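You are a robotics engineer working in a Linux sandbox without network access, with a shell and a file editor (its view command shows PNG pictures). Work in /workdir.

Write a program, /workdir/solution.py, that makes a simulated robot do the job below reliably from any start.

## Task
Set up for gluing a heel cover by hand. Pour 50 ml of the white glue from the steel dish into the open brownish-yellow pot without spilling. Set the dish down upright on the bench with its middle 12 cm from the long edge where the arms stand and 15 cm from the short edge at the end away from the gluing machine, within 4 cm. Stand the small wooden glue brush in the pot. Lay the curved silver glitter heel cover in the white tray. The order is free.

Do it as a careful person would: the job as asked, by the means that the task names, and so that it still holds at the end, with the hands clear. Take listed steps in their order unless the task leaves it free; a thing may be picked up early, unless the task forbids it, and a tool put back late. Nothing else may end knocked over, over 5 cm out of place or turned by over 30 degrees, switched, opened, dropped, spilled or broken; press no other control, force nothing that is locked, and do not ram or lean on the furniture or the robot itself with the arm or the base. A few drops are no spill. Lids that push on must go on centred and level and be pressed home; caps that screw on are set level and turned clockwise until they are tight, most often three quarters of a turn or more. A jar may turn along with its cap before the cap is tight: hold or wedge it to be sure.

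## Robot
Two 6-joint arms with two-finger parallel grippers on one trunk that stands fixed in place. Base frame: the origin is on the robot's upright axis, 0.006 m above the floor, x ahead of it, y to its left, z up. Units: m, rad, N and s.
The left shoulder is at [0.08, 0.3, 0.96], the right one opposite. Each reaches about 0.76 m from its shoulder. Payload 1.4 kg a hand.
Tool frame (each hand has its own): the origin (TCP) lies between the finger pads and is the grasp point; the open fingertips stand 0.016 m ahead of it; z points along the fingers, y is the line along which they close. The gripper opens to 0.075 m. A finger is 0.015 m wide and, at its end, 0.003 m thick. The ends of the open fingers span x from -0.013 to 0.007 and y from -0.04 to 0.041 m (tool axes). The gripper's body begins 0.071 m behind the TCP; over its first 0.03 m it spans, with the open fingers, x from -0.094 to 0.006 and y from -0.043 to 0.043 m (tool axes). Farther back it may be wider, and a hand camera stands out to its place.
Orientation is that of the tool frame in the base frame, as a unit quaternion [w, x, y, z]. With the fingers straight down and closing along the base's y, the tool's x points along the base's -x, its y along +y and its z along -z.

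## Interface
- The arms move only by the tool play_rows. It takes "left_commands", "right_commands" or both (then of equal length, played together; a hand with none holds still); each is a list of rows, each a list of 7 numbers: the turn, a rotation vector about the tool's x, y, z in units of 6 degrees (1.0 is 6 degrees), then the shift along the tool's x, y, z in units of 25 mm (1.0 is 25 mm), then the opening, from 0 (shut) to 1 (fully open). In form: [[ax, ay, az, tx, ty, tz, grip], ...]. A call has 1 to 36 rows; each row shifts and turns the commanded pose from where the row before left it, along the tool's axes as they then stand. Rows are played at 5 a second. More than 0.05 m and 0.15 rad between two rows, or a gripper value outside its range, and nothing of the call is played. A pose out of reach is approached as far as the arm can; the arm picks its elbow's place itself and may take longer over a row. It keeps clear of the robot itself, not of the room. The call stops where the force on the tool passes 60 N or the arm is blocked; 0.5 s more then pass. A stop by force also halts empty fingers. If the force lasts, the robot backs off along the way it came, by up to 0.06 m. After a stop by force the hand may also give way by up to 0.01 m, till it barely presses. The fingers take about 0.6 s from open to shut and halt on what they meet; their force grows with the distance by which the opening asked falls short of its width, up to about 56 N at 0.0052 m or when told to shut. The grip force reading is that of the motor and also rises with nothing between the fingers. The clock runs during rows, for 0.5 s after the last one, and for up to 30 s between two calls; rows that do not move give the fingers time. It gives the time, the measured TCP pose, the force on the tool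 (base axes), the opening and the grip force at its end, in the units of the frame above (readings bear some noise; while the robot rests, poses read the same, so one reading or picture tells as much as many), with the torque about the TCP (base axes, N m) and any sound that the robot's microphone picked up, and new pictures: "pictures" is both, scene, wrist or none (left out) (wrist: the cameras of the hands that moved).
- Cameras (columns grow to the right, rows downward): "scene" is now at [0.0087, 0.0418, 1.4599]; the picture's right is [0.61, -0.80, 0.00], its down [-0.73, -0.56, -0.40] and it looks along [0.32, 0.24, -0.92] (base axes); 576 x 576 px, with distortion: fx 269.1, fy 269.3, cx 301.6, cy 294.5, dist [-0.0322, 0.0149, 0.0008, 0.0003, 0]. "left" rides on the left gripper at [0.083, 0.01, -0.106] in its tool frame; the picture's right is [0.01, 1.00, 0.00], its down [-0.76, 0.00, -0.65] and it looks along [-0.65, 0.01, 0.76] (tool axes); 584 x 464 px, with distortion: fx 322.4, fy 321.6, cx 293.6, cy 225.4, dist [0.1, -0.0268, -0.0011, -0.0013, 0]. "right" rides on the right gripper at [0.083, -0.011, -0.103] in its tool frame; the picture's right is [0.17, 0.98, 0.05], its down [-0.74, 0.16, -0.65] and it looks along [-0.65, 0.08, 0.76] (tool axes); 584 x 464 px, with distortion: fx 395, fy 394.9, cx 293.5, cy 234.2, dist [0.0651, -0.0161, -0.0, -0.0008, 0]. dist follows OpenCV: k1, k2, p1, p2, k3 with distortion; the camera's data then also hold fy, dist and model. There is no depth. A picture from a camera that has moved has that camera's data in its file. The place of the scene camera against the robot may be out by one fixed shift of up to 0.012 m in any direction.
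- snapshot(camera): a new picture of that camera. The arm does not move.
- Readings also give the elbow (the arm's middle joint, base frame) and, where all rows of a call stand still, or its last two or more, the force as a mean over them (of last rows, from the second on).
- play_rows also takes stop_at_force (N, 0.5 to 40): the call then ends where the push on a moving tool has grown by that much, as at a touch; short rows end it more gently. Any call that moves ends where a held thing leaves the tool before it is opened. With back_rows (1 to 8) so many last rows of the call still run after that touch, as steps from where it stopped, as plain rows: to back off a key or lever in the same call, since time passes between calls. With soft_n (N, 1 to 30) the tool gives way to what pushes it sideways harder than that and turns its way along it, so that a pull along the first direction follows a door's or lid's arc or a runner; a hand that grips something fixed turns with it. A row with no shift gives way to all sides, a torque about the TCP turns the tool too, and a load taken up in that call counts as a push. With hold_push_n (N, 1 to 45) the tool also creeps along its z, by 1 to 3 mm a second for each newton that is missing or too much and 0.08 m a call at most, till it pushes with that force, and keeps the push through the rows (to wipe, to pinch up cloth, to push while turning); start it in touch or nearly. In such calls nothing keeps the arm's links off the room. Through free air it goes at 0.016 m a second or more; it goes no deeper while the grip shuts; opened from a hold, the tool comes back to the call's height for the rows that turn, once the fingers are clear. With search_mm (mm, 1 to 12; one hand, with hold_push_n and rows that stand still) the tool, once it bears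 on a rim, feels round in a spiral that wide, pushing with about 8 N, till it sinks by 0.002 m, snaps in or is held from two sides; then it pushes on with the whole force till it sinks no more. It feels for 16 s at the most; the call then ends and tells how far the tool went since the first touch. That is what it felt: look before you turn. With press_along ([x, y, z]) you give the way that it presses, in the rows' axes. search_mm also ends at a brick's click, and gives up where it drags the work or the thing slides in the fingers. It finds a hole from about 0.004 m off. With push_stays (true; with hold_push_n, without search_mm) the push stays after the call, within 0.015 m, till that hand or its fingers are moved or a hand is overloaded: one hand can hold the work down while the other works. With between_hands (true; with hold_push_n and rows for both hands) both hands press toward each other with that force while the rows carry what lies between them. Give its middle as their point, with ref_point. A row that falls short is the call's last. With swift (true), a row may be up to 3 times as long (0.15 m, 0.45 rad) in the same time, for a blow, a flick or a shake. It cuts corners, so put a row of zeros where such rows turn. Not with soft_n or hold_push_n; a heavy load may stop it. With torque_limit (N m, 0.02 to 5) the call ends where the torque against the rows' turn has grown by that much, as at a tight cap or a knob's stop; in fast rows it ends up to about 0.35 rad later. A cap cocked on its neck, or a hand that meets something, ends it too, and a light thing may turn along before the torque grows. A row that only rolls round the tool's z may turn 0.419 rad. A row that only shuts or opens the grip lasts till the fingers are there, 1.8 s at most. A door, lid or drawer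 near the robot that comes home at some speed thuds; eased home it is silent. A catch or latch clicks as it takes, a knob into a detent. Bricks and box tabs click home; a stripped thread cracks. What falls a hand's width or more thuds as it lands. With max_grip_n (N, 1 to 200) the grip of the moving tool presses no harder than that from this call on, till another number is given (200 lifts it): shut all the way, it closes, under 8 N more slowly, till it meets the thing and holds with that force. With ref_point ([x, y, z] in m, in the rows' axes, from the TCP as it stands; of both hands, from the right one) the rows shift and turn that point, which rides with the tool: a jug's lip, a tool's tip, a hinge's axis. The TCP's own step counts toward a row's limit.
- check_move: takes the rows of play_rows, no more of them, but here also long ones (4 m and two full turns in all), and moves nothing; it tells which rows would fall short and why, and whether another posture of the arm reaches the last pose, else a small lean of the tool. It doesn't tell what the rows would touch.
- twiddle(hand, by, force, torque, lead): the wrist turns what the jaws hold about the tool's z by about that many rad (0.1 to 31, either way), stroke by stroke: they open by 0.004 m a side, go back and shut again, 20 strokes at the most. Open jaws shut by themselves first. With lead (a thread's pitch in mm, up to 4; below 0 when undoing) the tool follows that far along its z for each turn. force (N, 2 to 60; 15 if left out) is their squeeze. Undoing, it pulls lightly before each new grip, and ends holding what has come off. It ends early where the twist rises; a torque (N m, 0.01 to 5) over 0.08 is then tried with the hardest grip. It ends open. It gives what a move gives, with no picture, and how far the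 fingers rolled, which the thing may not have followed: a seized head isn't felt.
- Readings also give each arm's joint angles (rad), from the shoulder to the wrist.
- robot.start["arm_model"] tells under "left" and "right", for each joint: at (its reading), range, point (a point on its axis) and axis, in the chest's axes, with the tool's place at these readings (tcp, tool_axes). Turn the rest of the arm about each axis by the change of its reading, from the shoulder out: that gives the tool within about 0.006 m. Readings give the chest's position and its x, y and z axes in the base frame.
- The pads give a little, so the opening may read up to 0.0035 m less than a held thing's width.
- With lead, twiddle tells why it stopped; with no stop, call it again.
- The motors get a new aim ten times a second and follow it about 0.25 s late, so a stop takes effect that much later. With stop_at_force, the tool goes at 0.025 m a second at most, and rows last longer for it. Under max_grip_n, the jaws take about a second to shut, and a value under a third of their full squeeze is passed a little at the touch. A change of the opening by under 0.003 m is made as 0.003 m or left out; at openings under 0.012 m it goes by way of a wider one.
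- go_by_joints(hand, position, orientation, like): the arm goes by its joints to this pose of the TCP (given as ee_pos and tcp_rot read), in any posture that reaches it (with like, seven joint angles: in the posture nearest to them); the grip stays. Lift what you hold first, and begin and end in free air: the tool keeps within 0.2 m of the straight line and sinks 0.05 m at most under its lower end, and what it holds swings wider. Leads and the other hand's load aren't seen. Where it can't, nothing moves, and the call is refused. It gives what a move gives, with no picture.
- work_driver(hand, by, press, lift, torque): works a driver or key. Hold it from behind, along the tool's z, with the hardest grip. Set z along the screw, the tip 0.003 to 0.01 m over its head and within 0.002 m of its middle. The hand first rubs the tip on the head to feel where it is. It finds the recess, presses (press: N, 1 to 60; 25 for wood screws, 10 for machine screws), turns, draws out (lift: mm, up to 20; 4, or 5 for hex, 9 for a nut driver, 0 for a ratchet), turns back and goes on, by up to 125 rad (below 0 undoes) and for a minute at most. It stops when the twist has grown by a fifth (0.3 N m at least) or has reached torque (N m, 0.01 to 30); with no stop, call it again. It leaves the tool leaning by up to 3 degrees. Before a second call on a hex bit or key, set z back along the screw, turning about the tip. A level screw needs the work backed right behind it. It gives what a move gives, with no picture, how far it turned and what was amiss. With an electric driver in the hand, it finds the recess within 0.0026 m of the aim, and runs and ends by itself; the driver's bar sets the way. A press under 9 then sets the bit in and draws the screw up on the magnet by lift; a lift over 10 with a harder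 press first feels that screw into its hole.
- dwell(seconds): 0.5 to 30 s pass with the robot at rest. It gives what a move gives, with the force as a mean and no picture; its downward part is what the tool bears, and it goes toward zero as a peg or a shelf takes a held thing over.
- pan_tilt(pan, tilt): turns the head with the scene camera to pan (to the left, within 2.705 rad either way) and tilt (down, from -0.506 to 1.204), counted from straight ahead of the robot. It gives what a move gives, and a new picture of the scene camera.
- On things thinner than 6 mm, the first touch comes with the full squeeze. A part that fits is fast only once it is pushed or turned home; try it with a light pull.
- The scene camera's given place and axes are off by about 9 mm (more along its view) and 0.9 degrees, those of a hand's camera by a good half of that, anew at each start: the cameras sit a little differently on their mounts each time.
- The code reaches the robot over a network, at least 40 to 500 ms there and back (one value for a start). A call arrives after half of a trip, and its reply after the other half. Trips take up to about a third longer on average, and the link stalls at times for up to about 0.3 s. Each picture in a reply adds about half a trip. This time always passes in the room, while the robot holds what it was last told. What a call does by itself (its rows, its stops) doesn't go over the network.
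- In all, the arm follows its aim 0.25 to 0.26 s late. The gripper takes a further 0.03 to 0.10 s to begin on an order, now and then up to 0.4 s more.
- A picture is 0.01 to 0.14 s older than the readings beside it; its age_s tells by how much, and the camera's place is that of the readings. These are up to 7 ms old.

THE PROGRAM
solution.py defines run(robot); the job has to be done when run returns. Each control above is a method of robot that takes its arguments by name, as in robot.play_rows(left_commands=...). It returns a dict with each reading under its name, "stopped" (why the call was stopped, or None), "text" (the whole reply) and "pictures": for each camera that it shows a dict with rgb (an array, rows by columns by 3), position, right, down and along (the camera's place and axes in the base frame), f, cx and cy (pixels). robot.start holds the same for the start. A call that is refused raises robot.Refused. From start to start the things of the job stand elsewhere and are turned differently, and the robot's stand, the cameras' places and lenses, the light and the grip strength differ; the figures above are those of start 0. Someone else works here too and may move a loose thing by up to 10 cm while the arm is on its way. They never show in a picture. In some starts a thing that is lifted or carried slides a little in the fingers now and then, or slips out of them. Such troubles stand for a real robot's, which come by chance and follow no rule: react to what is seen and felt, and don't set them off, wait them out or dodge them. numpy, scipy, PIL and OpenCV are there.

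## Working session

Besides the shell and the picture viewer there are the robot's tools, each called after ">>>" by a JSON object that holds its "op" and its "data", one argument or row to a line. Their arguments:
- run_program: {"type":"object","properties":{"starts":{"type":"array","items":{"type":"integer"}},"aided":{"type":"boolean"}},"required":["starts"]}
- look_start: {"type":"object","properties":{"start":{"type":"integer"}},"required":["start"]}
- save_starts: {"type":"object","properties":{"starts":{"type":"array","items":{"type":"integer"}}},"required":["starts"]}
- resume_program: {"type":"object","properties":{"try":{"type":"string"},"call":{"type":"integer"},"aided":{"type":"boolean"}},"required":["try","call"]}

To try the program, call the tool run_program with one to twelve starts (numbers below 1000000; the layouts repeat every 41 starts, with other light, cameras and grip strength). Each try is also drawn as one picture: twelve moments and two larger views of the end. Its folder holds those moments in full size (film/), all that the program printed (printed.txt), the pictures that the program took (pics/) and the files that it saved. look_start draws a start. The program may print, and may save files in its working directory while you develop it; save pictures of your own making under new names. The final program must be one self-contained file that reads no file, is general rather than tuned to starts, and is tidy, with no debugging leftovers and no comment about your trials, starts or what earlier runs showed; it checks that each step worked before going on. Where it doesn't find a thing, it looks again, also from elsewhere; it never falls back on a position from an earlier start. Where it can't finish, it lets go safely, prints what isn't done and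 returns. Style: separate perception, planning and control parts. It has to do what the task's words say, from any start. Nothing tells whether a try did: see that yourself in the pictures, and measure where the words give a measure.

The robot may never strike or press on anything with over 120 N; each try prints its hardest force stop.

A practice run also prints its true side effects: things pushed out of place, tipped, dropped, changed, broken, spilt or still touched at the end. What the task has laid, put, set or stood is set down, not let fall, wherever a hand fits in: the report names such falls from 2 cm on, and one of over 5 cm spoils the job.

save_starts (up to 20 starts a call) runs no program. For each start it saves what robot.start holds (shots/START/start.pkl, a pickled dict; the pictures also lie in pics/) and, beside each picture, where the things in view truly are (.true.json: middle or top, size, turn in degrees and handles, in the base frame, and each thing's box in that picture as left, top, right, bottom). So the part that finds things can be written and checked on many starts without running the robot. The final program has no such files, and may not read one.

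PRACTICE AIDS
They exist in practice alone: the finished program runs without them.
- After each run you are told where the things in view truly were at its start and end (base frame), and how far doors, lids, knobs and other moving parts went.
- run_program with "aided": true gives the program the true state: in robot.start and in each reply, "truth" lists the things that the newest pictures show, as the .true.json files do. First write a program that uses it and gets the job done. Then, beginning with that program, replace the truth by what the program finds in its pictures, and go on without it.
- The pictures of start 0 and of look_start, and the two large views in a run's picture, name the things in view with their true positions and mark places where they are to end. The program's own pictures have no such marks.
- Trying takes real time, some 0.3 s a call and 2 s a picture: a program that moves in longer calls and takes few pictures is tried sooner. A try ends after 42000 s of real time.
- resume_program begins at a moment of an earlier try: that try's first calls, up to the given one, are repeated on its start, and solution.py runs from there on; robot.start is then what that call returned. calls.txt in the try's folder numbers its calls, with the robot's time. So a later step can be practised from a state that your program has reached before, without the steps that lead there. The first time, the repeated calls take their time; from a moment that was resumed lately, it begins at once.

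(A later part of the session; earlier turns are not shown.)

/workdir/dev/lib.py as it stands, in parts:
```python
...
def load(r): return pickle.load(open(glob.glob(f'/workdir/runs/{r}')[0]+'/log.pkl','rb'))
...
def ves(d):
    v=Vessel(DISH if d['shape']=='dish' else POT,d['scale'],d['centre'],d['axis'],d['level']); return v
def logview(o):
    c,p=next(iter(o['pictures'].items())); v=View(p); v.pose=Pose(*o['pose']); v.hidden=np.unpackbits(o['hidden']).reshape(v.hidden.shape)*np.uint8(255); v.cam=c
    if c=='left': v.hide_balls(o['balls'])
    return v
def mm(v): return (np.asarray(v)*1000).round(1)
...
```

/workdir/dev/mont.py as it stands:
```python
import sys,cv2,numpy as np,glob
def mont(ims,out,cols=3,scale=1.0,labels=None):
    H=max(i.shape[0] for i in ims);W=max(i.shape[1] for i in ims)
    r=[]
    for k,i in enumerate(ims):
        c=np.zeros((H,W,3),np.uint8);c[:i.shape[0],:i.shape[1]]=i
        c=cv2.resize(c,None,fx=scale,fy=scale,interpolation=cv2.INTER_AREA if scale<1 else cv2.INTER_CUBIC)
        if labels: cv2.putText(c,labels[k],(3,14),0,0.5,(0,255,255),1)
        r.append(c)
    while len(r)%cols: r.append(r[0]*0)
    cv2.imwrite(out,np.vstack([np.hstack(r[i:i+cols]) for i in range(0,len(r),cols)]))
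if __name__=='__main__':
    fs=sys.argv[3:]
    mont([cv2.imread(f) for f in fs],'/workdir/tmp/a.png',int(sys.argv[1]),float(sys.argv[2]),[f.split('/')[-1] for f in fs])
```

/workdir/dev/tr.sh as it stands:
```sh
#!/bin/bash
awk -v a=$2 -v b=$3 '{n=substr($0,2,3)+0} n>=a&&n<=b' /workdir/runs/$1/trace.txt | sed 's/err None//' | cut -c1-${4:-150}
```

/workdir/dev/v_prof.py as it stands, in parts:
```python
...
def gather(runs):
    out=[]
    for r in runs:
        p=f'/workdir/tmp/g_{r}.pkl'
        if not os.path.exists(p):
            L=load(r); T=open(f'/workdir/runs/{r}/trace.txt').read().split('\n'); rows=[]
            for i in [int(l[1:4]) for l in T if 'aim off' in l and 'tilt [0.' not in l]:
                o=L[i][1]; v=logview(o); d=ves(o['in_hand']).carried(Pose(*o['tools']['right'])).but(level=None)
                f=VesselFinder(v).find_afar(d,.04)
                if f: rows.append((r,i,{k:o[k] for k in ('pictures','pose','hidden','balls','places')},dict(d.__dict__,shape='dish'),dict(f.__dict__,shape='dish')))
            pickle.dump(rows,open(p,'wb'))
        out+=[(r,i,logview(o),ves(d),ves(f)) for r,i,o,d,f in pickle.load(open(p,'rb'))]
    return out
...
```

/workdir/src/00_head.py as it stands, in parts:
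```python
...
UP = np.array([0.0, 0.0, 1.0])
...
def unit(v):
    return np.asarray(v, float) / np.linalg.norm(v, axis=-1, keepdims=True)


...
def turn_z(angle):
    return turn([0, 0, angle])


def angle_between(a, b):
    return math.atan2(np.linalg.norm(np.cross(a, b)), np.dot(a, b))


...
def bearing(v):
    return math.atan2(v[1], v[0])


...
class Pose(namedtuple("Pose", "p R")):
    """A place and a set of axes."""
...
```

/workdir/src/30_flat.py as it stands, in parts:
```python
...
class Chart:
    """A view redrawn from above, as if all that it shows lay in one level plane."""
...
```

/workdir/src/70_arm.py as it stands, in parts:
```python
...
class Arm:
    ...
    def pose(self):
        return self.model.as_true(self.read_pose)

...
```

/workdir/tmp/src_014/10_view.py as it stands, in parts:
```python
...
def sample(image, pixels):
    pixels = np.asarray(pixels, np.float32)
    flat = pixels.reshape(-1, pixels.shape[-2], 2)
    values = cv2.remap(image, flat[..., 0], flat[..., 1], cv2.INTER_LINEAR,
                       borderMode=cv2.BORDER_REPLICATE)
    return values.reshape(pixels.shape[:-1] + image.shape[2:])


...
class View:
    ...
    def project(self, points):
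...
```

>>> {"op": "run_program", "data": {
  "starts": [101,857,137,508]
}}

```text
start 101: the program ran to its end; ended at 445 s after 246 calls; force stops 0; side effects: none; picture: runs/027_start101/film.png
truly, at the start (base frame, m): steel glue dish middle [0.661, -0.311, 0.754], turned 121.0 degrees; yellow glue pot middle [0.55, -0.134, 0.776], turned 46.0 degrees; bench back strip top [0.348, 0.014, 0.734], turned 130.0 degrees; glue brush middle [0.522, -0.272, 0.739], turned 68.0 degrees; long glitter heel cover middle [0.442, -0.112, 0.735], its own corners [[0.476, -0.093, 0.735], [0.455, -0.041, 0.735], [0.389, -0.161, 0.735], [0.444, -0.151, 0.735]], 100% lying open; white work tray middle [0.336, 0.035, 0.749], turned 162.0 degrees; wooden mallet middle [0.357, 0.499, 0.787], turned -169.0 degrees; batch card middle [0.41, 0.219, 0.743], turned 139.0 degrees; glued block of batch cards middle [0.41, 0.212, 0.739], turned 132.0 degrees; yellow pull ring middle [0.43, 0.377, 0.737], turned 138.0 degrees; tangle of rubber bands middle [0.31, 0.5, 0.753], turned 145.0 degrees; tally sheet middle [0.503, 0.313, 0.748], its own corners [[0.611, 0.314, 0.747], [0.538, 0.416, 0.747], [0.395, 0.312, 0.747], [0.468, 0.211, 0.747]], 100% lying open; glue pot lid middle [0.435, 0.445, 0.739], turned 130.0 degrees; tally book middle [0.516, 0.322, 0.741], turned 126.0 degrees; rubber stamp middle [0.468, 0.124, 0.774], turned 125.0 degrees; tangle of rubber bands middle [0.344, 0.548, 0.753], turned 145.0 degrees
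truly, at the end (base frame, m): steel glue dish middle [0.682, -0.395, 0.754], turned 102.0 degrees; yellow glue pot middle [0.551, -0.134, 0.776], turned 46.0 degrees; bench back strip top [0.348, 0.014, 0.734], turned 130.0 degrees; glue brush middle [0.554, -0.125, 0.794], turned 27.0 degrees; long glitter heel cover middle [0.329, 0.035, 0.744], its own corners [[0.346, 0.01, 0.742], [0.385, 0.049, 0.739], [0.282, 0.07, 0.739], [0.305, 0.019, 0.739]], 97% lying open; white work tray middle [0.336, 0.035, 0.749], turned 162.0 degrees; wooden mallet middle [0.357, 0.499, 0.787], turned -169.0 degrees; tangle of rubber bands middle [0.31, 0.5, 0.753], turned 145.0 degrees; glue pot lid middle [0.435, 0.445, 0.739], turned 130.0 degrees; tangle of rubber bands middle [0.344, 0.548, 0.753], turned 145.0 degrees; yellow pull ring middle [0.43, 0.377, 0.737], turned 138.0 degrees; tangle of rubber bands middle [0.243, 0.548, 0.753], turned 145.0 degrees; rubber band tin middle [0.259, 0.572, 0.753], turned 145.0 degrees; tangle of rubber bands middle [0.276, 0.596, 0.753], turned 145.0 degrees; tally sheet middle [0.503, 0.313, 0.748], its own corners [[0.611, 0.314, 0.747], [0.538, 0.416, 0.747], [0.395, 0.312, 0.747], [0.468, 0.211, 0.747]], 100% lying open; bundle of maroon heel covers middle [0.457, 0.546, 0.737], turned 135.0 degrees
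[  7   22.1] scale 0.9949 true {} head [ 19.6   6.9 -29. ] cam [] goal [ 0.6893 -0.3968  0.716 ]
[ 58   97.4] RECOVER Trouble('the right arm stopped: stopped in row 6 (right hand): the held thing left the tool; the commanded pose is now the measured one')
Done: laying the heel cover in the tray.
[113  188.3] RECOVER Trouble("a move is out of the right arm's reach")
[117  202.9] RECOVER Trouble("a move is out of the right arm's reach")
[121  217.5] RECOVER Trouble("a move is out of the right arm's reach")
[125  232.0] RECOVER Trouble("a move is out of the right arm's reach")
[129  246.5] RECOVER Trouble("a move is out of the right arm's reach")
[133  261.2] RECOVER Trouble("a move is out of the right arm's reach")
Not done: pouring 50 ml of glue into the pot: a move is out of the right arm's reach.
Done: setting the dish down by the bench's corner.
[186  353.2] RECOVER Moved('the brush is not where it was')
Done: standing the brush in the pot.
wall 711 clock 444.7 calls 247

start 857: the program ran to its end; ended at 588 s after 334 calls; force stops 0; side effects: none; picture: runs/027_start857/film.png
truly, at the start (base frame, m): steel glue dish middle [0.754, -0.176, 0.788], turned -53.0 degrees; yellow glue pot middle [0.646, -0.047, 0.811], turned 65.0 degrees; bench back strip top [0.342, 0.103, 0.768], turned 142.0 degrees; glue brush middle [0.556, -0.186, 0.772], turned -60.0 degrees; long glitter heel cover middle [0.465, -0.005, 0.768], its own corners [[0.495, 0.022, 0.768], [0.463, 0.07, 0.768], [0.42, -0.067, 0.768], [0.475, -0.045, 0.768]], 100% lying open; white work tray middle [0.271, 0.127, 0.783], turned 52.0 degrees; batch card middle [0.36, 0.326, 0.776], turned 151.0 degrees; glued block of batch cards middle [0.362, 0.32, 0.773],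 turned 144.0 degrees; rubber stamp middle [0.482, 0.21, 0.809], turned 141.0 degrees; tally sheet middle [0.435, 0.443, 0.781], its own corners [[0.546, 0.467, 0.781], [0.449, 0.555, 0.781], [0.325, 0.419, 0.781], [0.422, 0.331, 0.781]], 100% lying open; tally book middle [0.447, 0.455, 0.775], turned 138.0 degrees; large shoe heel middle [0.562, 0.281, 0.78], turned 84.0 degrees; yellow pull ring middle [0.347, 0.492, 0.77], turned 150.0 degrees; small shoe heel middle [0.567, 0.155, 0.777], turned -18.0 degrees; medium shoe heel middle [0.659, 0.223, 0.779], turned -103.0 degrees; large shoe heel middle [0.629, 0.454, 0.794], turned 118.0 degrees
truly, at the end (base frame, m): steel glue dish middle [0.761, -0.26, 0.788], turned -43.0 degrees; yellow glue pot middle [0.646, -0.047, 0.811], turned 65.0 degrees; bench back strip top [0.342, 0.103, 0.768], turned 142.0 degrees; glue brush middle [0.636, -0.204, 0.772], turned -75.0 degrees; long glitter heel cover middle [0.269, 0.14, 0.778], its own corners [[0.244, 0.127, 0.772], [0.27, 0.075, 0.777], [0.316, 0.18, 0.772], [0.258, 0.173, 0.774]], 97% lying open; white work tray middle [0.271, 0.127, 0.783], turned 52.0 degrees; batch card middle [0.36, 0.326, 0.776], turned 151.0 degrees; tally sheet middle [0.435, 0.443, 0.781], its own corners [[0.546, 0.467, 0.781], [0.449, 0.555, 0.781], [0.325, 0.419, 0.781], [0.422, 0.331, 0.781]], 100% lying open; yellow pull ring middle [0.347, 0.492, 0.77], turned 150.0 degrees; glued block of batch cards middle [0.362, 0.32, 0.773], turned 144.0 degrees; tally book middle [0.447, 0.455, 0.775], turned 138.0 degrees; glue pot lid middle [0.338, 0.563, 0.772], turned 142.0 degrees; wooden mallet middle [0.246, 0.602, 0.822], turned -157.0 degrees; tangle of rubber bands middle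 [0.198, 0.593, 0.788], turned 157.0 degrees; rubber stamp middle [0.482, 0.21, 0.809], turned 141.0 degrees; large shoe heel middle [0.562, 0.281, 0.78], turned 84.0 degrees
[  7   24.6] scale 1.0265 true {} head [15.4 10.5  2.3] cam [[-3.2, 5.3, -2.2]] goal [ 0.7896 -0.2621  0.7621]
Done: laying the heel cover in the tray.
[127  242.8] poured 50.0
[148  286.8] poured stock 48.6
Done: pouring 50 ml of glue into the pot.
Done: setting the dish down by the bench's corner.
[159  306.1] RECOVER Moved('the brush is not where it was')
[188  352.8] RECOVER Trouble('no way to stand the brush up')
[226  412.3] RECOVER Trouble('no way to stand the brush up')
[259  467.1] RECOVER Trouble('no way to stand the brush up')
[295  523.7] RECOVER Trouble('no way to stand the brush up')
[332  581.4] RECOVER Trouble('the fingers missed the brush')
Not done: standing the brush in the pot: the fingers missed the brush.
wall 1314 clock 587.5 calls 335

start 137: the program ran to its end; ended at 455 s after 248 calls; force stops 0; side effects: spilled 5 ml or g; something was spilt; picture: runs/027_start137/film.png
truly, at the start (base frame, m): steel glue dish middle [0.65, -0.163, 0.771], turned -126.0 degrees; yellow glue pot middle [0.534, -0.054, 0.793], turned 53.0 degrees; bench back strip top [0.264, 0.099, 0.751], turned 142.0 degrees; glue brush middle [0.551, -0.23, 0.756], turned 178.0 degrees; long glitter heel cover middle [0.385, -0.008, 0.752], its own corners [[0.414, 0.019, 0.751], [0.383, 0.066, 0.751], [0.341, -0.067, 0.752], [0.394, -0.046, 0.751]], 100% lying open; white work tray middle [0.237, 0.119, 0.766], turned 66.0 degrees; rubber stamp middle [0.385, 0.248, 0.791], turned 161.0 degrees; large shoe heel middle [0.481, 0.294, 0.763], turned 80.0 degrees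; batch card middle [0.283, 0.316, 0.76], turned 151.0 degrees; glued block of batch cards middle [0.284, 0.31, 0.756], turned 144.0 degrees; tally sheet middle [0.357, 0.43, 0.764], its own corners [[0.464, 0.454, 0.764], [0.37, 0.54, 0.764], [0.249, 0.407, 0.764], [0.343, 0.321, 0.764]], 100% lying open; tally book middle [0.368, 0.442, 0.758], turned 138.0 degrees; small shoe heel middle [0.471, 0.149, 0.76], turned -13.0 degrees; large shoe heel middle [0.546, 0.44, 0.777], turned 118.0 degrees; medium shoe heel middle [0.579, 0.21, 0.762], turned -90.0 degrees; medium shoe heel middle [0.617, 0.35, 0.762], turned -65.0 degrees
truly, at the end (base frame, m): steel glue dish middle [0.699, -0.255, 0.771], turned -132.0 degrees; yellow glue pot middle [0.533, -0.053, 0.793], turned 53.0 degrees; bench back strip top [0.264, 0.099, 0.751], turned 142.0 degrees; glue brush middle [0.549, -0.061, 0.809], turned 133.0 degrees; long glitter heel cover middle [0.238, 0.126, 0.758], its own corners [[0.266, 0.142, 0.755], [0.242, 0.193, 0.755], [0.197, 0.076, 0.756], [0.25, 0.098, 0.757]], 100% lying open; white work tray middle [0.237, 0.119, 0.766], turned 66.0 degrees; tally sheet middle [0.357, 0.43, 0.764], its own corners [[0.464, 0.454, 0.764], [0.37, 0.54, 0.764], [0.249, 0.407, 0.764], [0.343, 0.321, 0.764]], 100% lying open; tally book middle [0.368, 0.442, 0.758], turned 138.0 degrees; batch card middle [0.283, 0.316, 0.76], turned 151.0 degrees; glued block of batch cards middle [0.284, 0.31, 0.756], turned 144.0 degrees; yellow pull ring middle [0.27, 0.478, 0.753], turned 150.0 degrees; rubber stamp middle [0.385, 0.248, 0.791], turned 161.0 degrees; glue pot lid middle [0.261, 0.547, 0.755], turned 142.0 degrees; large shoe heel middle [0.481, 0.294, 0.763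], turned 80.0 degrees; large shoe heel middle [0.546, 0.44, 0.777], turned 118.0 degrees; medium shoe heel middle [0.507, 0.501, 0.762], turned 62.0 degrees
[  7   23.6] scale 1.021 true {} head [  8.8  11.4 -13.8] cam [[-8.4, -6.5, 2.7]] goal [ 0.7023 -0.254   0.7372]
Done: laying the heel cover in the tray.
[129  241.1] poured 50.0
[151  286.7] poured stock 49.5
Done: pouring 50 ml of glue into the pot.
Done: setting the dish down by the bench's corner.
[176  328.3] RECOVER Trouble('the right arm stopped: stopped in row 6 (right hand): the held thing left the tool; the commanded pose is now the measured one')
Done: standing the brush in the pot.
wall 1143 clock 454.8 calls 249

start 508: the program ran to its end; ended at 440 s after 250 calls; force stops 0; side effects: none; picture: runs/027_start508/film.png
truly, at the start (base frame, m): steel glue dish middle [0.654, -0.255, 0.78], turned 61.0 degrees; yellow glue pot middle [0.499, -0.097, 0.802], turned -145.0 degrees; bench back strip top [0.293, 0.069, 0.76], turned 135.0 degrees; glue brush middle [0.594, -0.182, 0.765], turned 46.0 degrees; long glitter heel cover middle [0.4, -0.051, 0.761], its own corners [[0.433, -0.028, 0.76], [0.406, 0.023, 0.76], [0.35, -0.105, 0.761], [0.405, -0.09, 0.76]], 100% lying open; white work tray middle [0.218, 0.124, 0.775], turned -46.0 degrees; batch card middle [0.336, 0.282, 0.769], turned 144.0 degrees; glued block of batch cards middle [0.337, 0.276, 0.765], turned 137.0 degrees; rubber stamp middle [0.432, 0.204, 0.8], turned 124.0 degrees; tally sheet middle [0.422, 0.387, 0.773], its own corners [[0.532, 0.398, 0.773], [0.448, 0.495, 0.773], [0.312, 0.376, 0.773], [0.396, 0.28, 0.773]], 100% lying open; tally book middle [0.434, 0.397, 0.767], turned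 131.0 degrees; yellow pull ring middle [0.342, 0.445, 0.762], turned 143.0 degrees; large shoe heel middle [0.551, 0.235, 0.772], turned 9.0 degrees; large shoe heel middle [0.611, 0.376, 0.786], turned 112.0 degrees; glue pot lid middle [0.341, 0.514, 0.764], turned 135.0 degrees; small shoe heel middle [0.506, 0.101, 0.769], turned -1.0 degrees
truly, at the end (base frame, m): steel glue dish middle [0.692, -0.333, 0.78], turned 56.0 degrees; yellow glue pot middle [0.516, -0.094, 0.802], turned -146.0 degrees; bench back strip top [0.293, 0.069, 0.76], turned 135.0 degrees; glue brush middle [0.521, -0.091, 0.821], turned -40.0 degrees; long glitter heel cover middle [0.219, 0.134, 0.769], its own corners [[0.216, 0.161, 0.765], [0.16, 0.152, 0.764], [0.253, 0.082, 0.765], [0.248, 0.139, 0.764]], 94% lying open; white work tray middle [0.218, 0.124, 0.775], turned -46.0 degrees; tally sheet middle [0.422, 0.387, 0.773], its own corners [[0.532, 0.398, 0.773], [0.448, 0.495, 0.773], [0.312, 0.376, 0.773], [0.396, 0.28, 0.773]], 100% lying open; yellow pull ring middle [0.342, 0.445, 0.762], turned 143.0 degrees; batch card middle [0.336, 0.282, 0.769], turned 144.0 degrees; tally book middle [0.434, 0.397, 0.767], turned 131.0 degrees; glued block of batch cards middle [0.337, 0.276, 0.765], turned 137.0 degrees; glue pot lid middle [0.341, 0.514, 0.764], turned 135.0 degrees; wooden mallet middle [0.256, 0.562, 0.813], turned -164.0 degrees; rubber stamp middle [0.432, 0.204, 0.8], turned 124.0 degrees; tangle of rubber bands middle [0.209, 0.559, 0.779], turned 150.0 degrees; bundle of maroon heel covers middle [0.354, 0.62, 0.763], turned 140.0 degrees
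[  7   22.6] scale 1.0214 true {} head [  4.8  -7.3 -13.9] cam [] goal [ 0.6901 -0.3341  0.7434]
Done: laying the heel cover in the tray.
[130  227.2] poured 50.0
[151  271.0] poured stock 49.9
Done: pouring 50 ml of glue into the pot.
Done: setting the dish down by the bench's corner.
[174  311.2] RECOVER Trouble('the right arm stopped: stopped in row 6 (right hand): the held thing left the tool; the commanded pose is now the measured one')
[185  335.1] RECOVER Moved('the brush is not where it was')
[210  371.6] RECOVER Trouble('the right arm stopped: stopped in row 6 (right hand): the held thing left the tool; the commanded pose is now the measured one')
Done: standing the brush in the pot.
wall 1125 clock 440.1 calls 251
```

```bash
cd /workdir/dev && ./tr.sh 027_start101 96 121 | cut -c1-190; echo; ./tr.sh 027_start137 85 135 | cut -c1-190; echo; ./tr.sh 027_start857 150 228 | cut -c1-170
```

```text
[101  171.1] touch_down True right lag [-0.1  0.4  4.5] z 25.0 Fz 1.7 M -0.02 g 2.6 20.8
[106  177.2] set_grip None right lag [-0.4 -0.2  0.4] z 26.9 Fz 0.0 M -0.03 g 64.5 0.0
[109  181.1] note tray [0.336 0.026 0.731] d 0.33 yaw -14  0.98/0.86 0.98/0.86  
[109  181.1] cover share 0.36
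[109  181.1] ===== pouring 50 ml of glue into the pot
[111  185.0] note dish [ 0.667 -0.31   0.733] d 0.22 sup 0.93 lev 23.9 ml 76.8 shore 0.66  [-3.8  5.3]
[113  188.3] note pot [ 0.56  -0.137  0.76 ] d 0.23 sup 0.86  [-2.4  5.8]
[113  188.3] !! follow Trouble a move is out of the right arm's reach
[113  188.3] RECOVER Trouble("a move is out of the right arm's reach")
[113  188.3] ===== pouring 50 ml of glue into the pot
[115  195.4] note dish [ 0.662 -0.299  0.718] d 0.23 sup 0.99 lev 24.4 ml 74.0 shore 0.98  [-4.1  2.4]
[117  202.9] note pot [ 0.56  -0.134  0.759] d 0.24 sup 0.86  [-3.   5.9]
[117  202.9] !! follow Trouble a move is out of the right arm's reach
[117  202.9] RECOVER Trouble("a move is out of the right arm's reach")
[117  202.9] ===== pouring 50 ml of glue into the pot
[119  210.0] note dish [ 0.663 -0.299  0.719] d 0.22 sup 1.00 lev 24.3 ml 74.5 shore 0.99  [-4.2  2.3]
[121  217.5] note pot [ 0.56  -0.133  0.759] d 0.24 sup 0.84  [-3.   5.9]
[121  217.5] !! follow Trouble a move is out of the right arm's reach
[121  217.5] RECOVER Trouble("a move is out of the right arm's reach")
[121  217.5] ===== pouring 50 ml of glue into the pot

[ 88  172.8] note dish [ 0.659 -0.16   0.748] d 0.18 sup 0.90 lev 21.7 ml 97.3 shore 0.30  [-0.4  1.8]
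[ 91  176.1] note dish [ 0.659 -0.16   0.748] d 0.18 sup 0.86 lev 21.7 ml 97.3 shore 0.31  [-0.5  1.8]
[ 94  179.9] note dish [ 0.66  -0.159  0.747] d 0.16 sup 0.88 lev 21.7 ml 97.3 shore 0.26  [-0.2  1.7]
[101  189.7] set_grip None right lag [2.9 1.3 1. ] z 28.7 Fz 1.8 M 0.05 g 4.5 52.0
[106  195.8] hold 20.2 axis [ 2.3 -0.7] g 4.5 trim [11.4  0.8 19.8] lag [2.2 0.1 5. ]
[108  199.5] hold 20.2 axis [3.3 1. ] g 4.5 trim [11.4  0.8 19.8] lag [ 2.4 -2.1 -3.1]
[112  206.0] hold 20.2 axis [2.7 1.8] g 4.5 trim [ 5.6  5.2 17.8] lag [-0.8 -0.6 -0.6]
[115  211.5] aim off [ 6.   1.2 -7.1] tilt [18.1 17.   0.   0. ] lag [-0.4  1.1 -0.9] sup 0.94
[119  217.1] aim off [ 5.7  1.6 -6.9] tilt [18.1 18.   0.   0. ] lag [0.2 0.1 1.5] sup 0.93
[121  224.3] aim off [ 4.8  2.9 -5.6] tilt [31.8 30.5 31.   0.3] lag [-0.8 -2.5 -0.4] sup 0.89
[123  228.6] aim off [ 4.7  2.3 -5.9] tilt [36.2 34.9 35.8  0.7] lag [-0.3 -0.5  0.9] sup 0.92
[125  232.4] aim off [ 4.3  2.  -6.3] tilt [38.7 37.4 39.3  1.4] lag [ 0.6 -2.5  1.1] sup 0.90
[127  235.7] aim off [ 4.9  1.  -7.9] tilt [39.6 38.2 40.3  1.8] lag [ 2.1 -1.2  1.6] sup 0.92
[129  241.1] aim off [ 4.9  1.  -8.3] tilt [40.4 39.2 41.9  2.3] lag [ 0.5 -1.3  0.3] sup 0.95
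[129  241.1] poured 50.0
[133  254.7] hold 20.2 axis [1.  0.7] g 4.3 trim [ 2.3 -0.1  6.1] lag [-4.5  2.9  7.5]

[150  289.6] note dish [ 0.761 -0.259  0.776] d 0.2 sup 0.91 lev 33.6 ml 28.1 shore 0.63  [-0.   0.1]
[150  289.6] ===== standing the brush in the pot
[152  293.4] note pot [ 0.647 -0.05   0.803] d 0.23 sup 0.80  [0.4 1.1]
[154  296.6] note brush [ 0.557 -0.191  0.767] d 0.24 yaw -62  0.99/0.81 0.99/0.81  
[154  296.6] plan_brush (2.11, 23, False) 0.6s
[159  306.1] not seen brush
[159  306.1] !! home_in Moved the brush is not where it was
[159  306.1] RECOVER Moved('the brush is not where it was')
[160  308.9] ===== standing the brush in the pot
[162  314.7] note pot [ 0.646 -0.05   0.804] d 0.23 sup 0.79  [0.5 1. ]
[164  318.0] note brush [ 0.605 -0.214  0.767] d 0.27 yaw -63  0.99/0.75 0.99/0.12  
[166  320.4] note brush [ 0.606 -0.213  0.767] d 0.26 yaw -63  1.00/0.80 1.00/0.80  
[166  320.4] plan_brush (2.37, 24, False) 0.6s
[172  331.5] note brush [ 0.605 -0.207  0.767] d 0.19 yaw -62  0.98/0.80 0.98/0.80  
[177  337.2] note brush [ 0.604 -0.204  0.767] d 0.19 yaw -62  0.98/0.80 0.98/0.80  
[184  347.5] touch_down True right lag [1.9 0.1 7.2] z 17.5 Fz 0.7 M -0.02 g 26.0 0.0
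[184  347.5] landed [ 0.   0.  -9.8] [[-3.2, 5.3, -2.2], [-3.2, 5.3, -2.2], [-3.2, 5.5, -2.2], [-3.2, 5.5, -2.2], [-3.2, 5.5, -2.2]]
[187  350.8] set_grip None right lag [2.4 0.3 5.8] z 14.7 Fz 1.5 M -0.02 g 5.7 53.1
[188  352.8] !! bring_over_pot Trouble no way to stand the brush up
[188  352.8] RECOVER Trouble('no way to stand the brush up')
[196  363.5] touch_down True right lag [0.4 0.3 4.5] z 14.6 Fz 1.0 M -0.05 g 5.7 52.5
[199  367.9] set_grip None right lag [ 0.5 -1.2  5. ] z 15.1 Fz 0.5 M 0.01 g 25.7 0.2
[200  370.1] ===== standing the brush in the pot
[202  376.0] note pot [ 0.647 -0.05   0.803] d 0.23 sup 0.78  [0.4 1.1]
[204  378.9] note brush [ 0.61  -0.21   0.767] d 0.25 yaw -65  0.96/0.76 0.96/0.76  
[204  378.9] plan_brush (2.38, 24, False) 0.6s
[208  388.1] note brush [ 0.608 -0.204  0.767] d 0.18 yaw -64  0.96/0.80 0.96/0.80  
[212  392.6] note brush [ 0.608 -0.201  0.767] d 0.19 yaw -64  0.97/0.80 0.97/0.80  
[222  406.9] touch_down True right lag [0.4 0.7 4.7] z 14.0 Fz -0.7 M -0.01 g 26.2 0.1
[222  406.9] landed [ 0.   0.  -7.7] [[-3.2, 5.3, -2.2], [-3.2, 5.3, -2.2], [-3.2, 5.5, -2.2], [-3.2, 5.5, -2.2], [-3.2, 5.5, -2.2]]
[225  410.3] set_grip None right lag [1.5 0.8 5.6] z 17.0 Fz 1.2 M 0.0 g 5.7 53.6
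[226  412.3] !! bring_over_pot Trouble no way to stand the brush up
[226  412.3] RECOVER Trouble('no way to stand the brush up')
```

```bash
cd /workdir/dev && cat show.py t_aim.py t_plan.py; ls ../runs/027_start137/pics | grep left | tr '\n' ' '
```

```text
import sys,pickle,re
from mont import mont
L=pickle.load(open(sys.argv[1]+'/log.pkl','rb'))
ims=[];lab=[]
for i,(t,o) in enumerate(L):
    for c,p in (o.get('pictures') or {}).items():
        s=f'{i}:{t}:{c}'
        if re.search(sys.argv[2],s): ims.append(p['rgb'][...,::-1]);lab.append(s)
print(lab)
mont(ims,sys.argv[5] if len(sys.argv)>5 else '/workdir/tmp/a.png',int(sys.argv[3]),float(sys.argv[4]),lab)
from lib import *
ims=[]
for a in sys.argv[1:]:
    r,i=a.split(':'); L=load(r); o=L[int(i)][1]; v=logview(o); d=ves(o['in_hand']).carried(Pose(*o['tools']['right'])).but(level=None)
    t=time.process_time(); f=VesselFinder(v).find_afar(d,0.045); print(a,f and (f.support,mm(f.p-d.p)),time.process_time()-t)
    im=draw(v,[f],k=2)
    poly(im,v,d.wall(np.linspace(0,6.3,40),0.),(0,0,255))
    h=cv2.resize(v.hidden,None,fx=2,fy=2)>0; im[h]=(im[h]*.6).astype(np.uint8)
    c=v.project(d.p)*2; ims.append(cv2.getRectSubPix(im,(560,560),tuple(map(float,c.round()))))
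cv2.imwrite('/workdir/tmp/a.png',np.hstack(ims))
from lib import *
from t_park import Fake
from multiprocessing import Pool
what=sys.argv[1]; seed=int(sys.argv[2]) if len(sys.argv)>2 else None
import os; exec(os.environ.get('SET',''))
deg=lambda a:int(round(np.degrees(a)))
def one(s):
    r=Fake(pickle.load(open(f'../shots/{s}/start.pkl','rb'))); link=Link(r); h=Arm(link,'right').model; l=Arm(link,'left').model
    b,P=true_places(s); t0=time.process_time(); k=None
    if seed:
        rng=np.random.default_rng(seed*100+s)
        k={'cover':[COVER,TRAY],'brush':[BRUSH,POT],'dish':[DISH,POT]}[what][rng.integers(2)]
        rad={DISH:.055,POT:.04,BRUSH:.05,TRAY:.08,COVER:.05}
        for _ in range(200):
            d=heading(rng.uniform(0,7))*rng.uniform(.05,.1); q=P[k].p+d; y=b.frame.to_local(q)[1]
            if .05<y<.21 and all(apart(q,P[n].p)>rad[k]+rad[n]+.005 for n in P if n!=k): P[k]=P[k].shifted(d); break
    rest={m:m.balls(plan_rest(m),.075) for m in (h,l)}
    lean=lambda p:deg(angle_between(p.R[:,2],-UP))
    if what=='cover':
        out=[]
        for m,o in ((l,h),(h,l)):
            room=Room(b,P,rest[o]); p=plan_cover(m,room,P[COVER],P[TRAY])
            if p: c,t=plan_laying(m,room,P[TRAY],p.flip,p.pitch); lk=plan_look(m,room,P[TRAY].p,.09,.34)
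            out.append(p and f'{p.cost:.2f} pitch {deg(p.pitch)} {deg(math.asin(-t.R[2,0]))} lean {deg(math.asin(t.R[2,1]))} gap {mm(room.clearance(m.balls(t,laying_opening(t))))} z {mm(t.to_world(FOLD_POINT)[2]-b.z):.0f}')
        if not any(out): out='NONE',P[TRAY].p,P[COVER].p
    else:
        w=plan_watch(l,Room(b,P,rest[h]),P[POT]); lb=l.balls(w,.075); eye=l.camera(w).p
        if what=='brush':
            P[DISH]=P[DISH].but(centre=b.goal+UP*P[DISH].height); br=P.pop(BRUSH)
            room=Room(b,P,rest[l]); p=plan_brush(h,room,br,P[POT]); out=p and f'{p.cost:.2f} {lean(p.grasp)} {"STOP" if p.stopover else ""}' or 'NONE'
            if p and p.stopover: br=p.stopover@p.grasp.inverse()@br; p=plan_brush(h,room,br,P[POT])
            if p:
                ih=p.grasp.inverse()@br; rel=plan_standing(h,room,P[POT],ih)[1]; ab=rel.raised(.085*b.scale+.025); up=lifted(h,room,p.grasp,BRUSH_LIFT)
                try:
                    ld=brush_load(ih,b.scale); gl=plan_glance(h,room,ab,ld); out+=f' hold {mm(-ih.to_local([0,0,.016])[0]-.0575*b.scale)} glance {gl.gap(ab)[0]:.2f}'
                    rt=plan_route(h,room,up,gl,.006,ld); out+=f' gap {min(free_gap(h,room,q,.006,ld) for q in rt):.3f}'; plan_route(h,room,gl,ab,.006,ld)
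                except Trouble as e: out+=f' TROUBLE {e}'
        else:
            d=P.pop(DISH); room=Room(b,P,lb); use=lambda ih:plan_pour(h,room,ih,P[POT],radians(58),eye); p=plan_dish(h,room,d,use); p=p and namedtuple('D','cost grasp pour')(*p,use(d.carried(p[1].inverse())))
            out=f"eye {np.linalg.norm(eye-P[POT].p):.2f} {90-deg(angle_between(eye-P[POT].p,UP))} {deg(bearing(eye-P[POT].p))} goal {apart(b.goal,h.kinematics.base):.2f} "
            if p:
                ih=d.carried(p.grasp.inverse()); c,dn=plan_set_down(h,room,ih,p.grasp,b.goal) or (0,p.grasp)
                out+=f"cost {p.cost:.2f} lean {lean(p.grasp)} side {deg(bearing(p.grasp.p-d.p))} pour {p.pour.cost:.2f} {deg(p.pour.bearing)} aside {deg(angle_between(p.pour.lip,ih.p-WALL_POINT))} face {deg(angle_between(ih.carried(pour_pose(ih,p.pour,P[POT],.8)).axis,eye-P[POT].p))} off {apart(ih.carried(dn).p,b.goal):.2f} slack {h.slack(p.grasp):.2f} {h.slack(dn):.2f}"
            else: out+='NONE'
    return f'{s} {k and k.name or ""} {out} {time.process_time()-t0:.1f}s'
with Pool(2) as p: print('\n'.join(p.map(one,range(40))))
000_left.json 000_left.png 107_left.json 107_left.png 142_left.json 142_left.png 147_left.json 147_left.png 149_left.json 149_left.png 152_left.json 152_left.png 154_left.json 154_left.png 156_left.json 156_left.png 159_left.json 159_left.png 
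```

```bash
cd /workdir/dev && cat > v_pot.py <<'EOF'
from lib import *
L=load(sys.argv[1]); ims=[]
for i in map(int,sys.argv[2:]):
    o=L[i][1]; v=logview(o); pot=ves(o['places']['pot']); c=v.project(pot.p+UP*.005); w=int(.2/np.linalg.norm(pot.p-v.pose.p)*v.lens[0,0])
    im=cv2.resize(cv2.getRectSubPix(v.rgb[...,::-1].copy(),(w,w),tuple(map(float,c))),(400,400),interpolation=cv2.INTER_CUBIC); cv2.putText(im,str(i),(2,14),0,.5,(0,0,255),1); ims.append(im)
while len(ims)%3: ims.append(ims[0]*0)
cv2.imwrite('/workdir/tmp/a.png',np.vstack([np.hstack(ims[k:k+3]) for k in range(0,len(ims),3)]))
EOF
export OMP_NUM_THREADS=1; grep -E "note (pot|dish)" ../runs/027_start137/trace.txt | cut -c1-120; python v_pot.py 027_start137 115 119 121 123 125 129
```

```text
[  3    7.0] note dish [ 0.648 -0.173  0.772] d 0.93 sup 0.99 lev 21.6 ml 91.8 shore 0.52 err None 
[  3    7.0] note pot [ 0.533 -0.064  0.794] d 0.81 sup 1.00 err None 
[  5   16.0] note dish [ 0.644 -0.164  0.771] d 0.41 sup 1.00 lev 21.7 ml 91.4 shore 0.70 err None [-3.   0.5]
[  7   23.6] note dish [ 0.655 -0.162  0.763] d 0.22 sup 0.93 lev 21.3 ml 94.0 shore 0.62 err None [-1.1  2. ]
[ 79  144.9] note dish [ 0.656 -0.161  0.741] d 0.22 sup 0.98 lev 21.7 ml 97.3 shore 0.78 err None [-1.2  1.7]
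[ 81  153.0] note pot [ 0.539 -0.054  0.778] d 0.24 sup 0.87 err None [-1.   1.8]
[ 84  163.8] note pot [ 0.532 -0.071  0.782] d 0.44 sup 0.98 err None [-1.7 -1.6]
[ 88  172.8] note dish [ 0.659 -0.16   0.748] d 0.18 sup 0.90 lev 21.7 ml 97.3 shore 0.30 err None [-0.4  1.8]
[ 91  176.1] note dish [ 0.659 -0.16   0.748] d 0.18 sup 0.86 lev 21.7 ml 97.3 shore 0.31 err None [-0.5  1.8]
[ 94  179.9] note dish [ 0.66  -0.159  0.747] d 0.16 sup 0.88 lev 21.7 ml 97.3 shore 0.26 err None [-0.2  1.7]
[151  286.7] note dish [ 0.699 -0.251  0.749] d 0.21 sup 0.95 lev 29.8 ml 48.3 shore 0.97 err None [-1.9 -0.2]
[153  290.0] note dish [ 0.7   -0.252  0.75 ] d 0.19 sup 0.93 lev 29.4 ml 50.6 shore 0.88 err None [-1.8  0. ]
[155  294.2] note pot [ 0.538 -0.056  0.779] d 0.23 sup 0.78 err None [-0.8  1. ]
[179  334.1] note pot [ 0.538 -0.054  0.781] d 0.23 sup 0.80 err None [-1.3  1.3]
[230  423.7] note pot [ 0.539 -0.056  0.785] d 0.26 sup 0.82 err None [-1.1  1.3]
[247  448.2] note pot [ 0.537 -0.053  0.786] d 0.23 sup 0.78 err None [-1.1  1.3]
```

View /workdir/tmp/a.png

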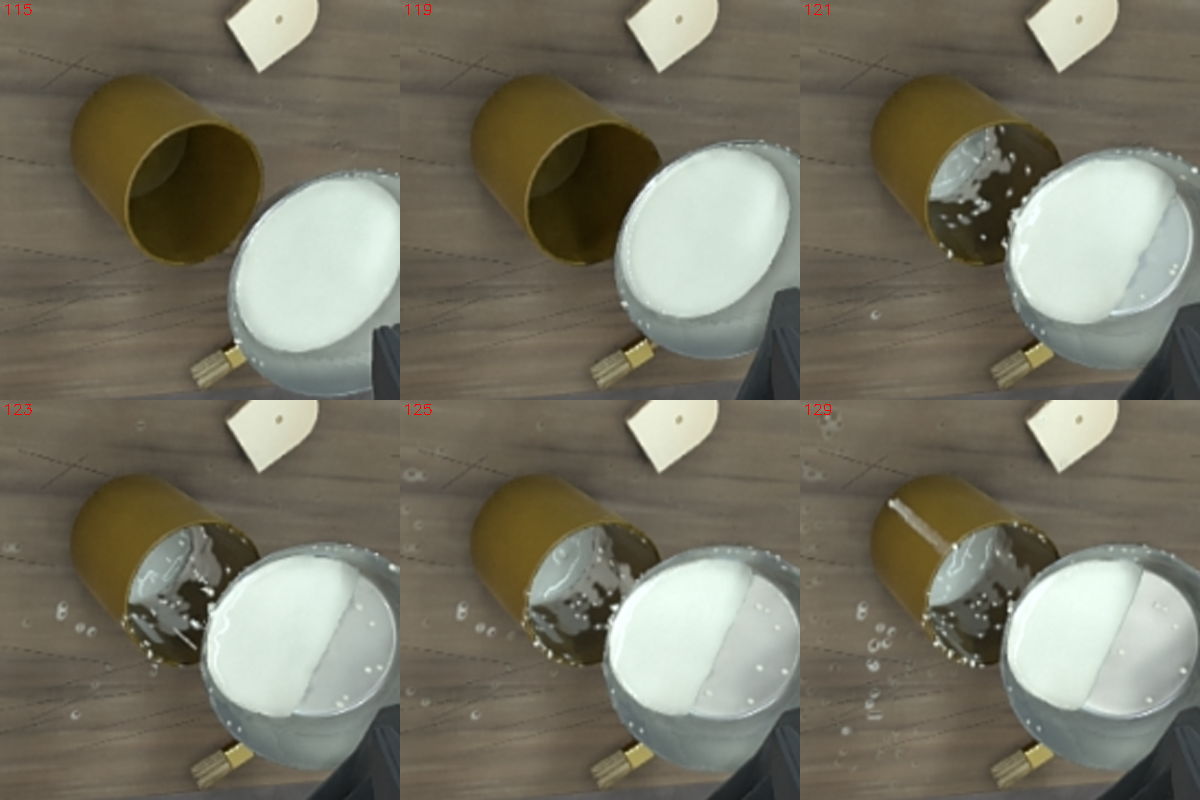

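```bash
cd /workdir/dev && cat > v_drops.py <<'EOF'
from v_prof import *
ims=[]
for r in sys.argv[1:]:
    g=gather([r])
    if not g: continue
    _,i,v,d,f=g[-1]; o=pickle.load(open(f'/workdir/tmp/g_{r}.pkl','rb'))[-1][2]; pot=ves(o['places']['pot'])
    R=turn_z(bearing(d.axis)); ch=Chart(v,Pose(pot.foot,R),(-.11,.11),(-.11,.11),.0009)
    im=sample(v.rgb,v.project(ch.points))[:240,:240,::-1].copy()
    lip=f.p+unit(np.cross(np.cross(UP,f.axis),f.axis))*f.radius; q=mm(R.T@(lip-pot.p)).round()
    cv2.putText(im,f'{r[1:3]}_{r[9:]} {np.degrees(angle_between(d.axis,UP)):.0f} {q.astype(int)}',(2,12),0,.4,(0,0,255),1); ims.append(im)
while len(ims)%5: ims.append(ims[0]*0)
cv2.imwrite('/workdir/tmp/a.png',np.vstack([np.hstack(ims[k:k+5]) for k in range(0,len(ims),5)]))
EOF
export OMP_NUM_THREADS=1; python v_drops.py $(ls ../runs | grep -E '^02[57]') 024_start2 024_start20 024_start31 024_start33 024_start39 024_start27 024_start24
```

```text
(no output)
```

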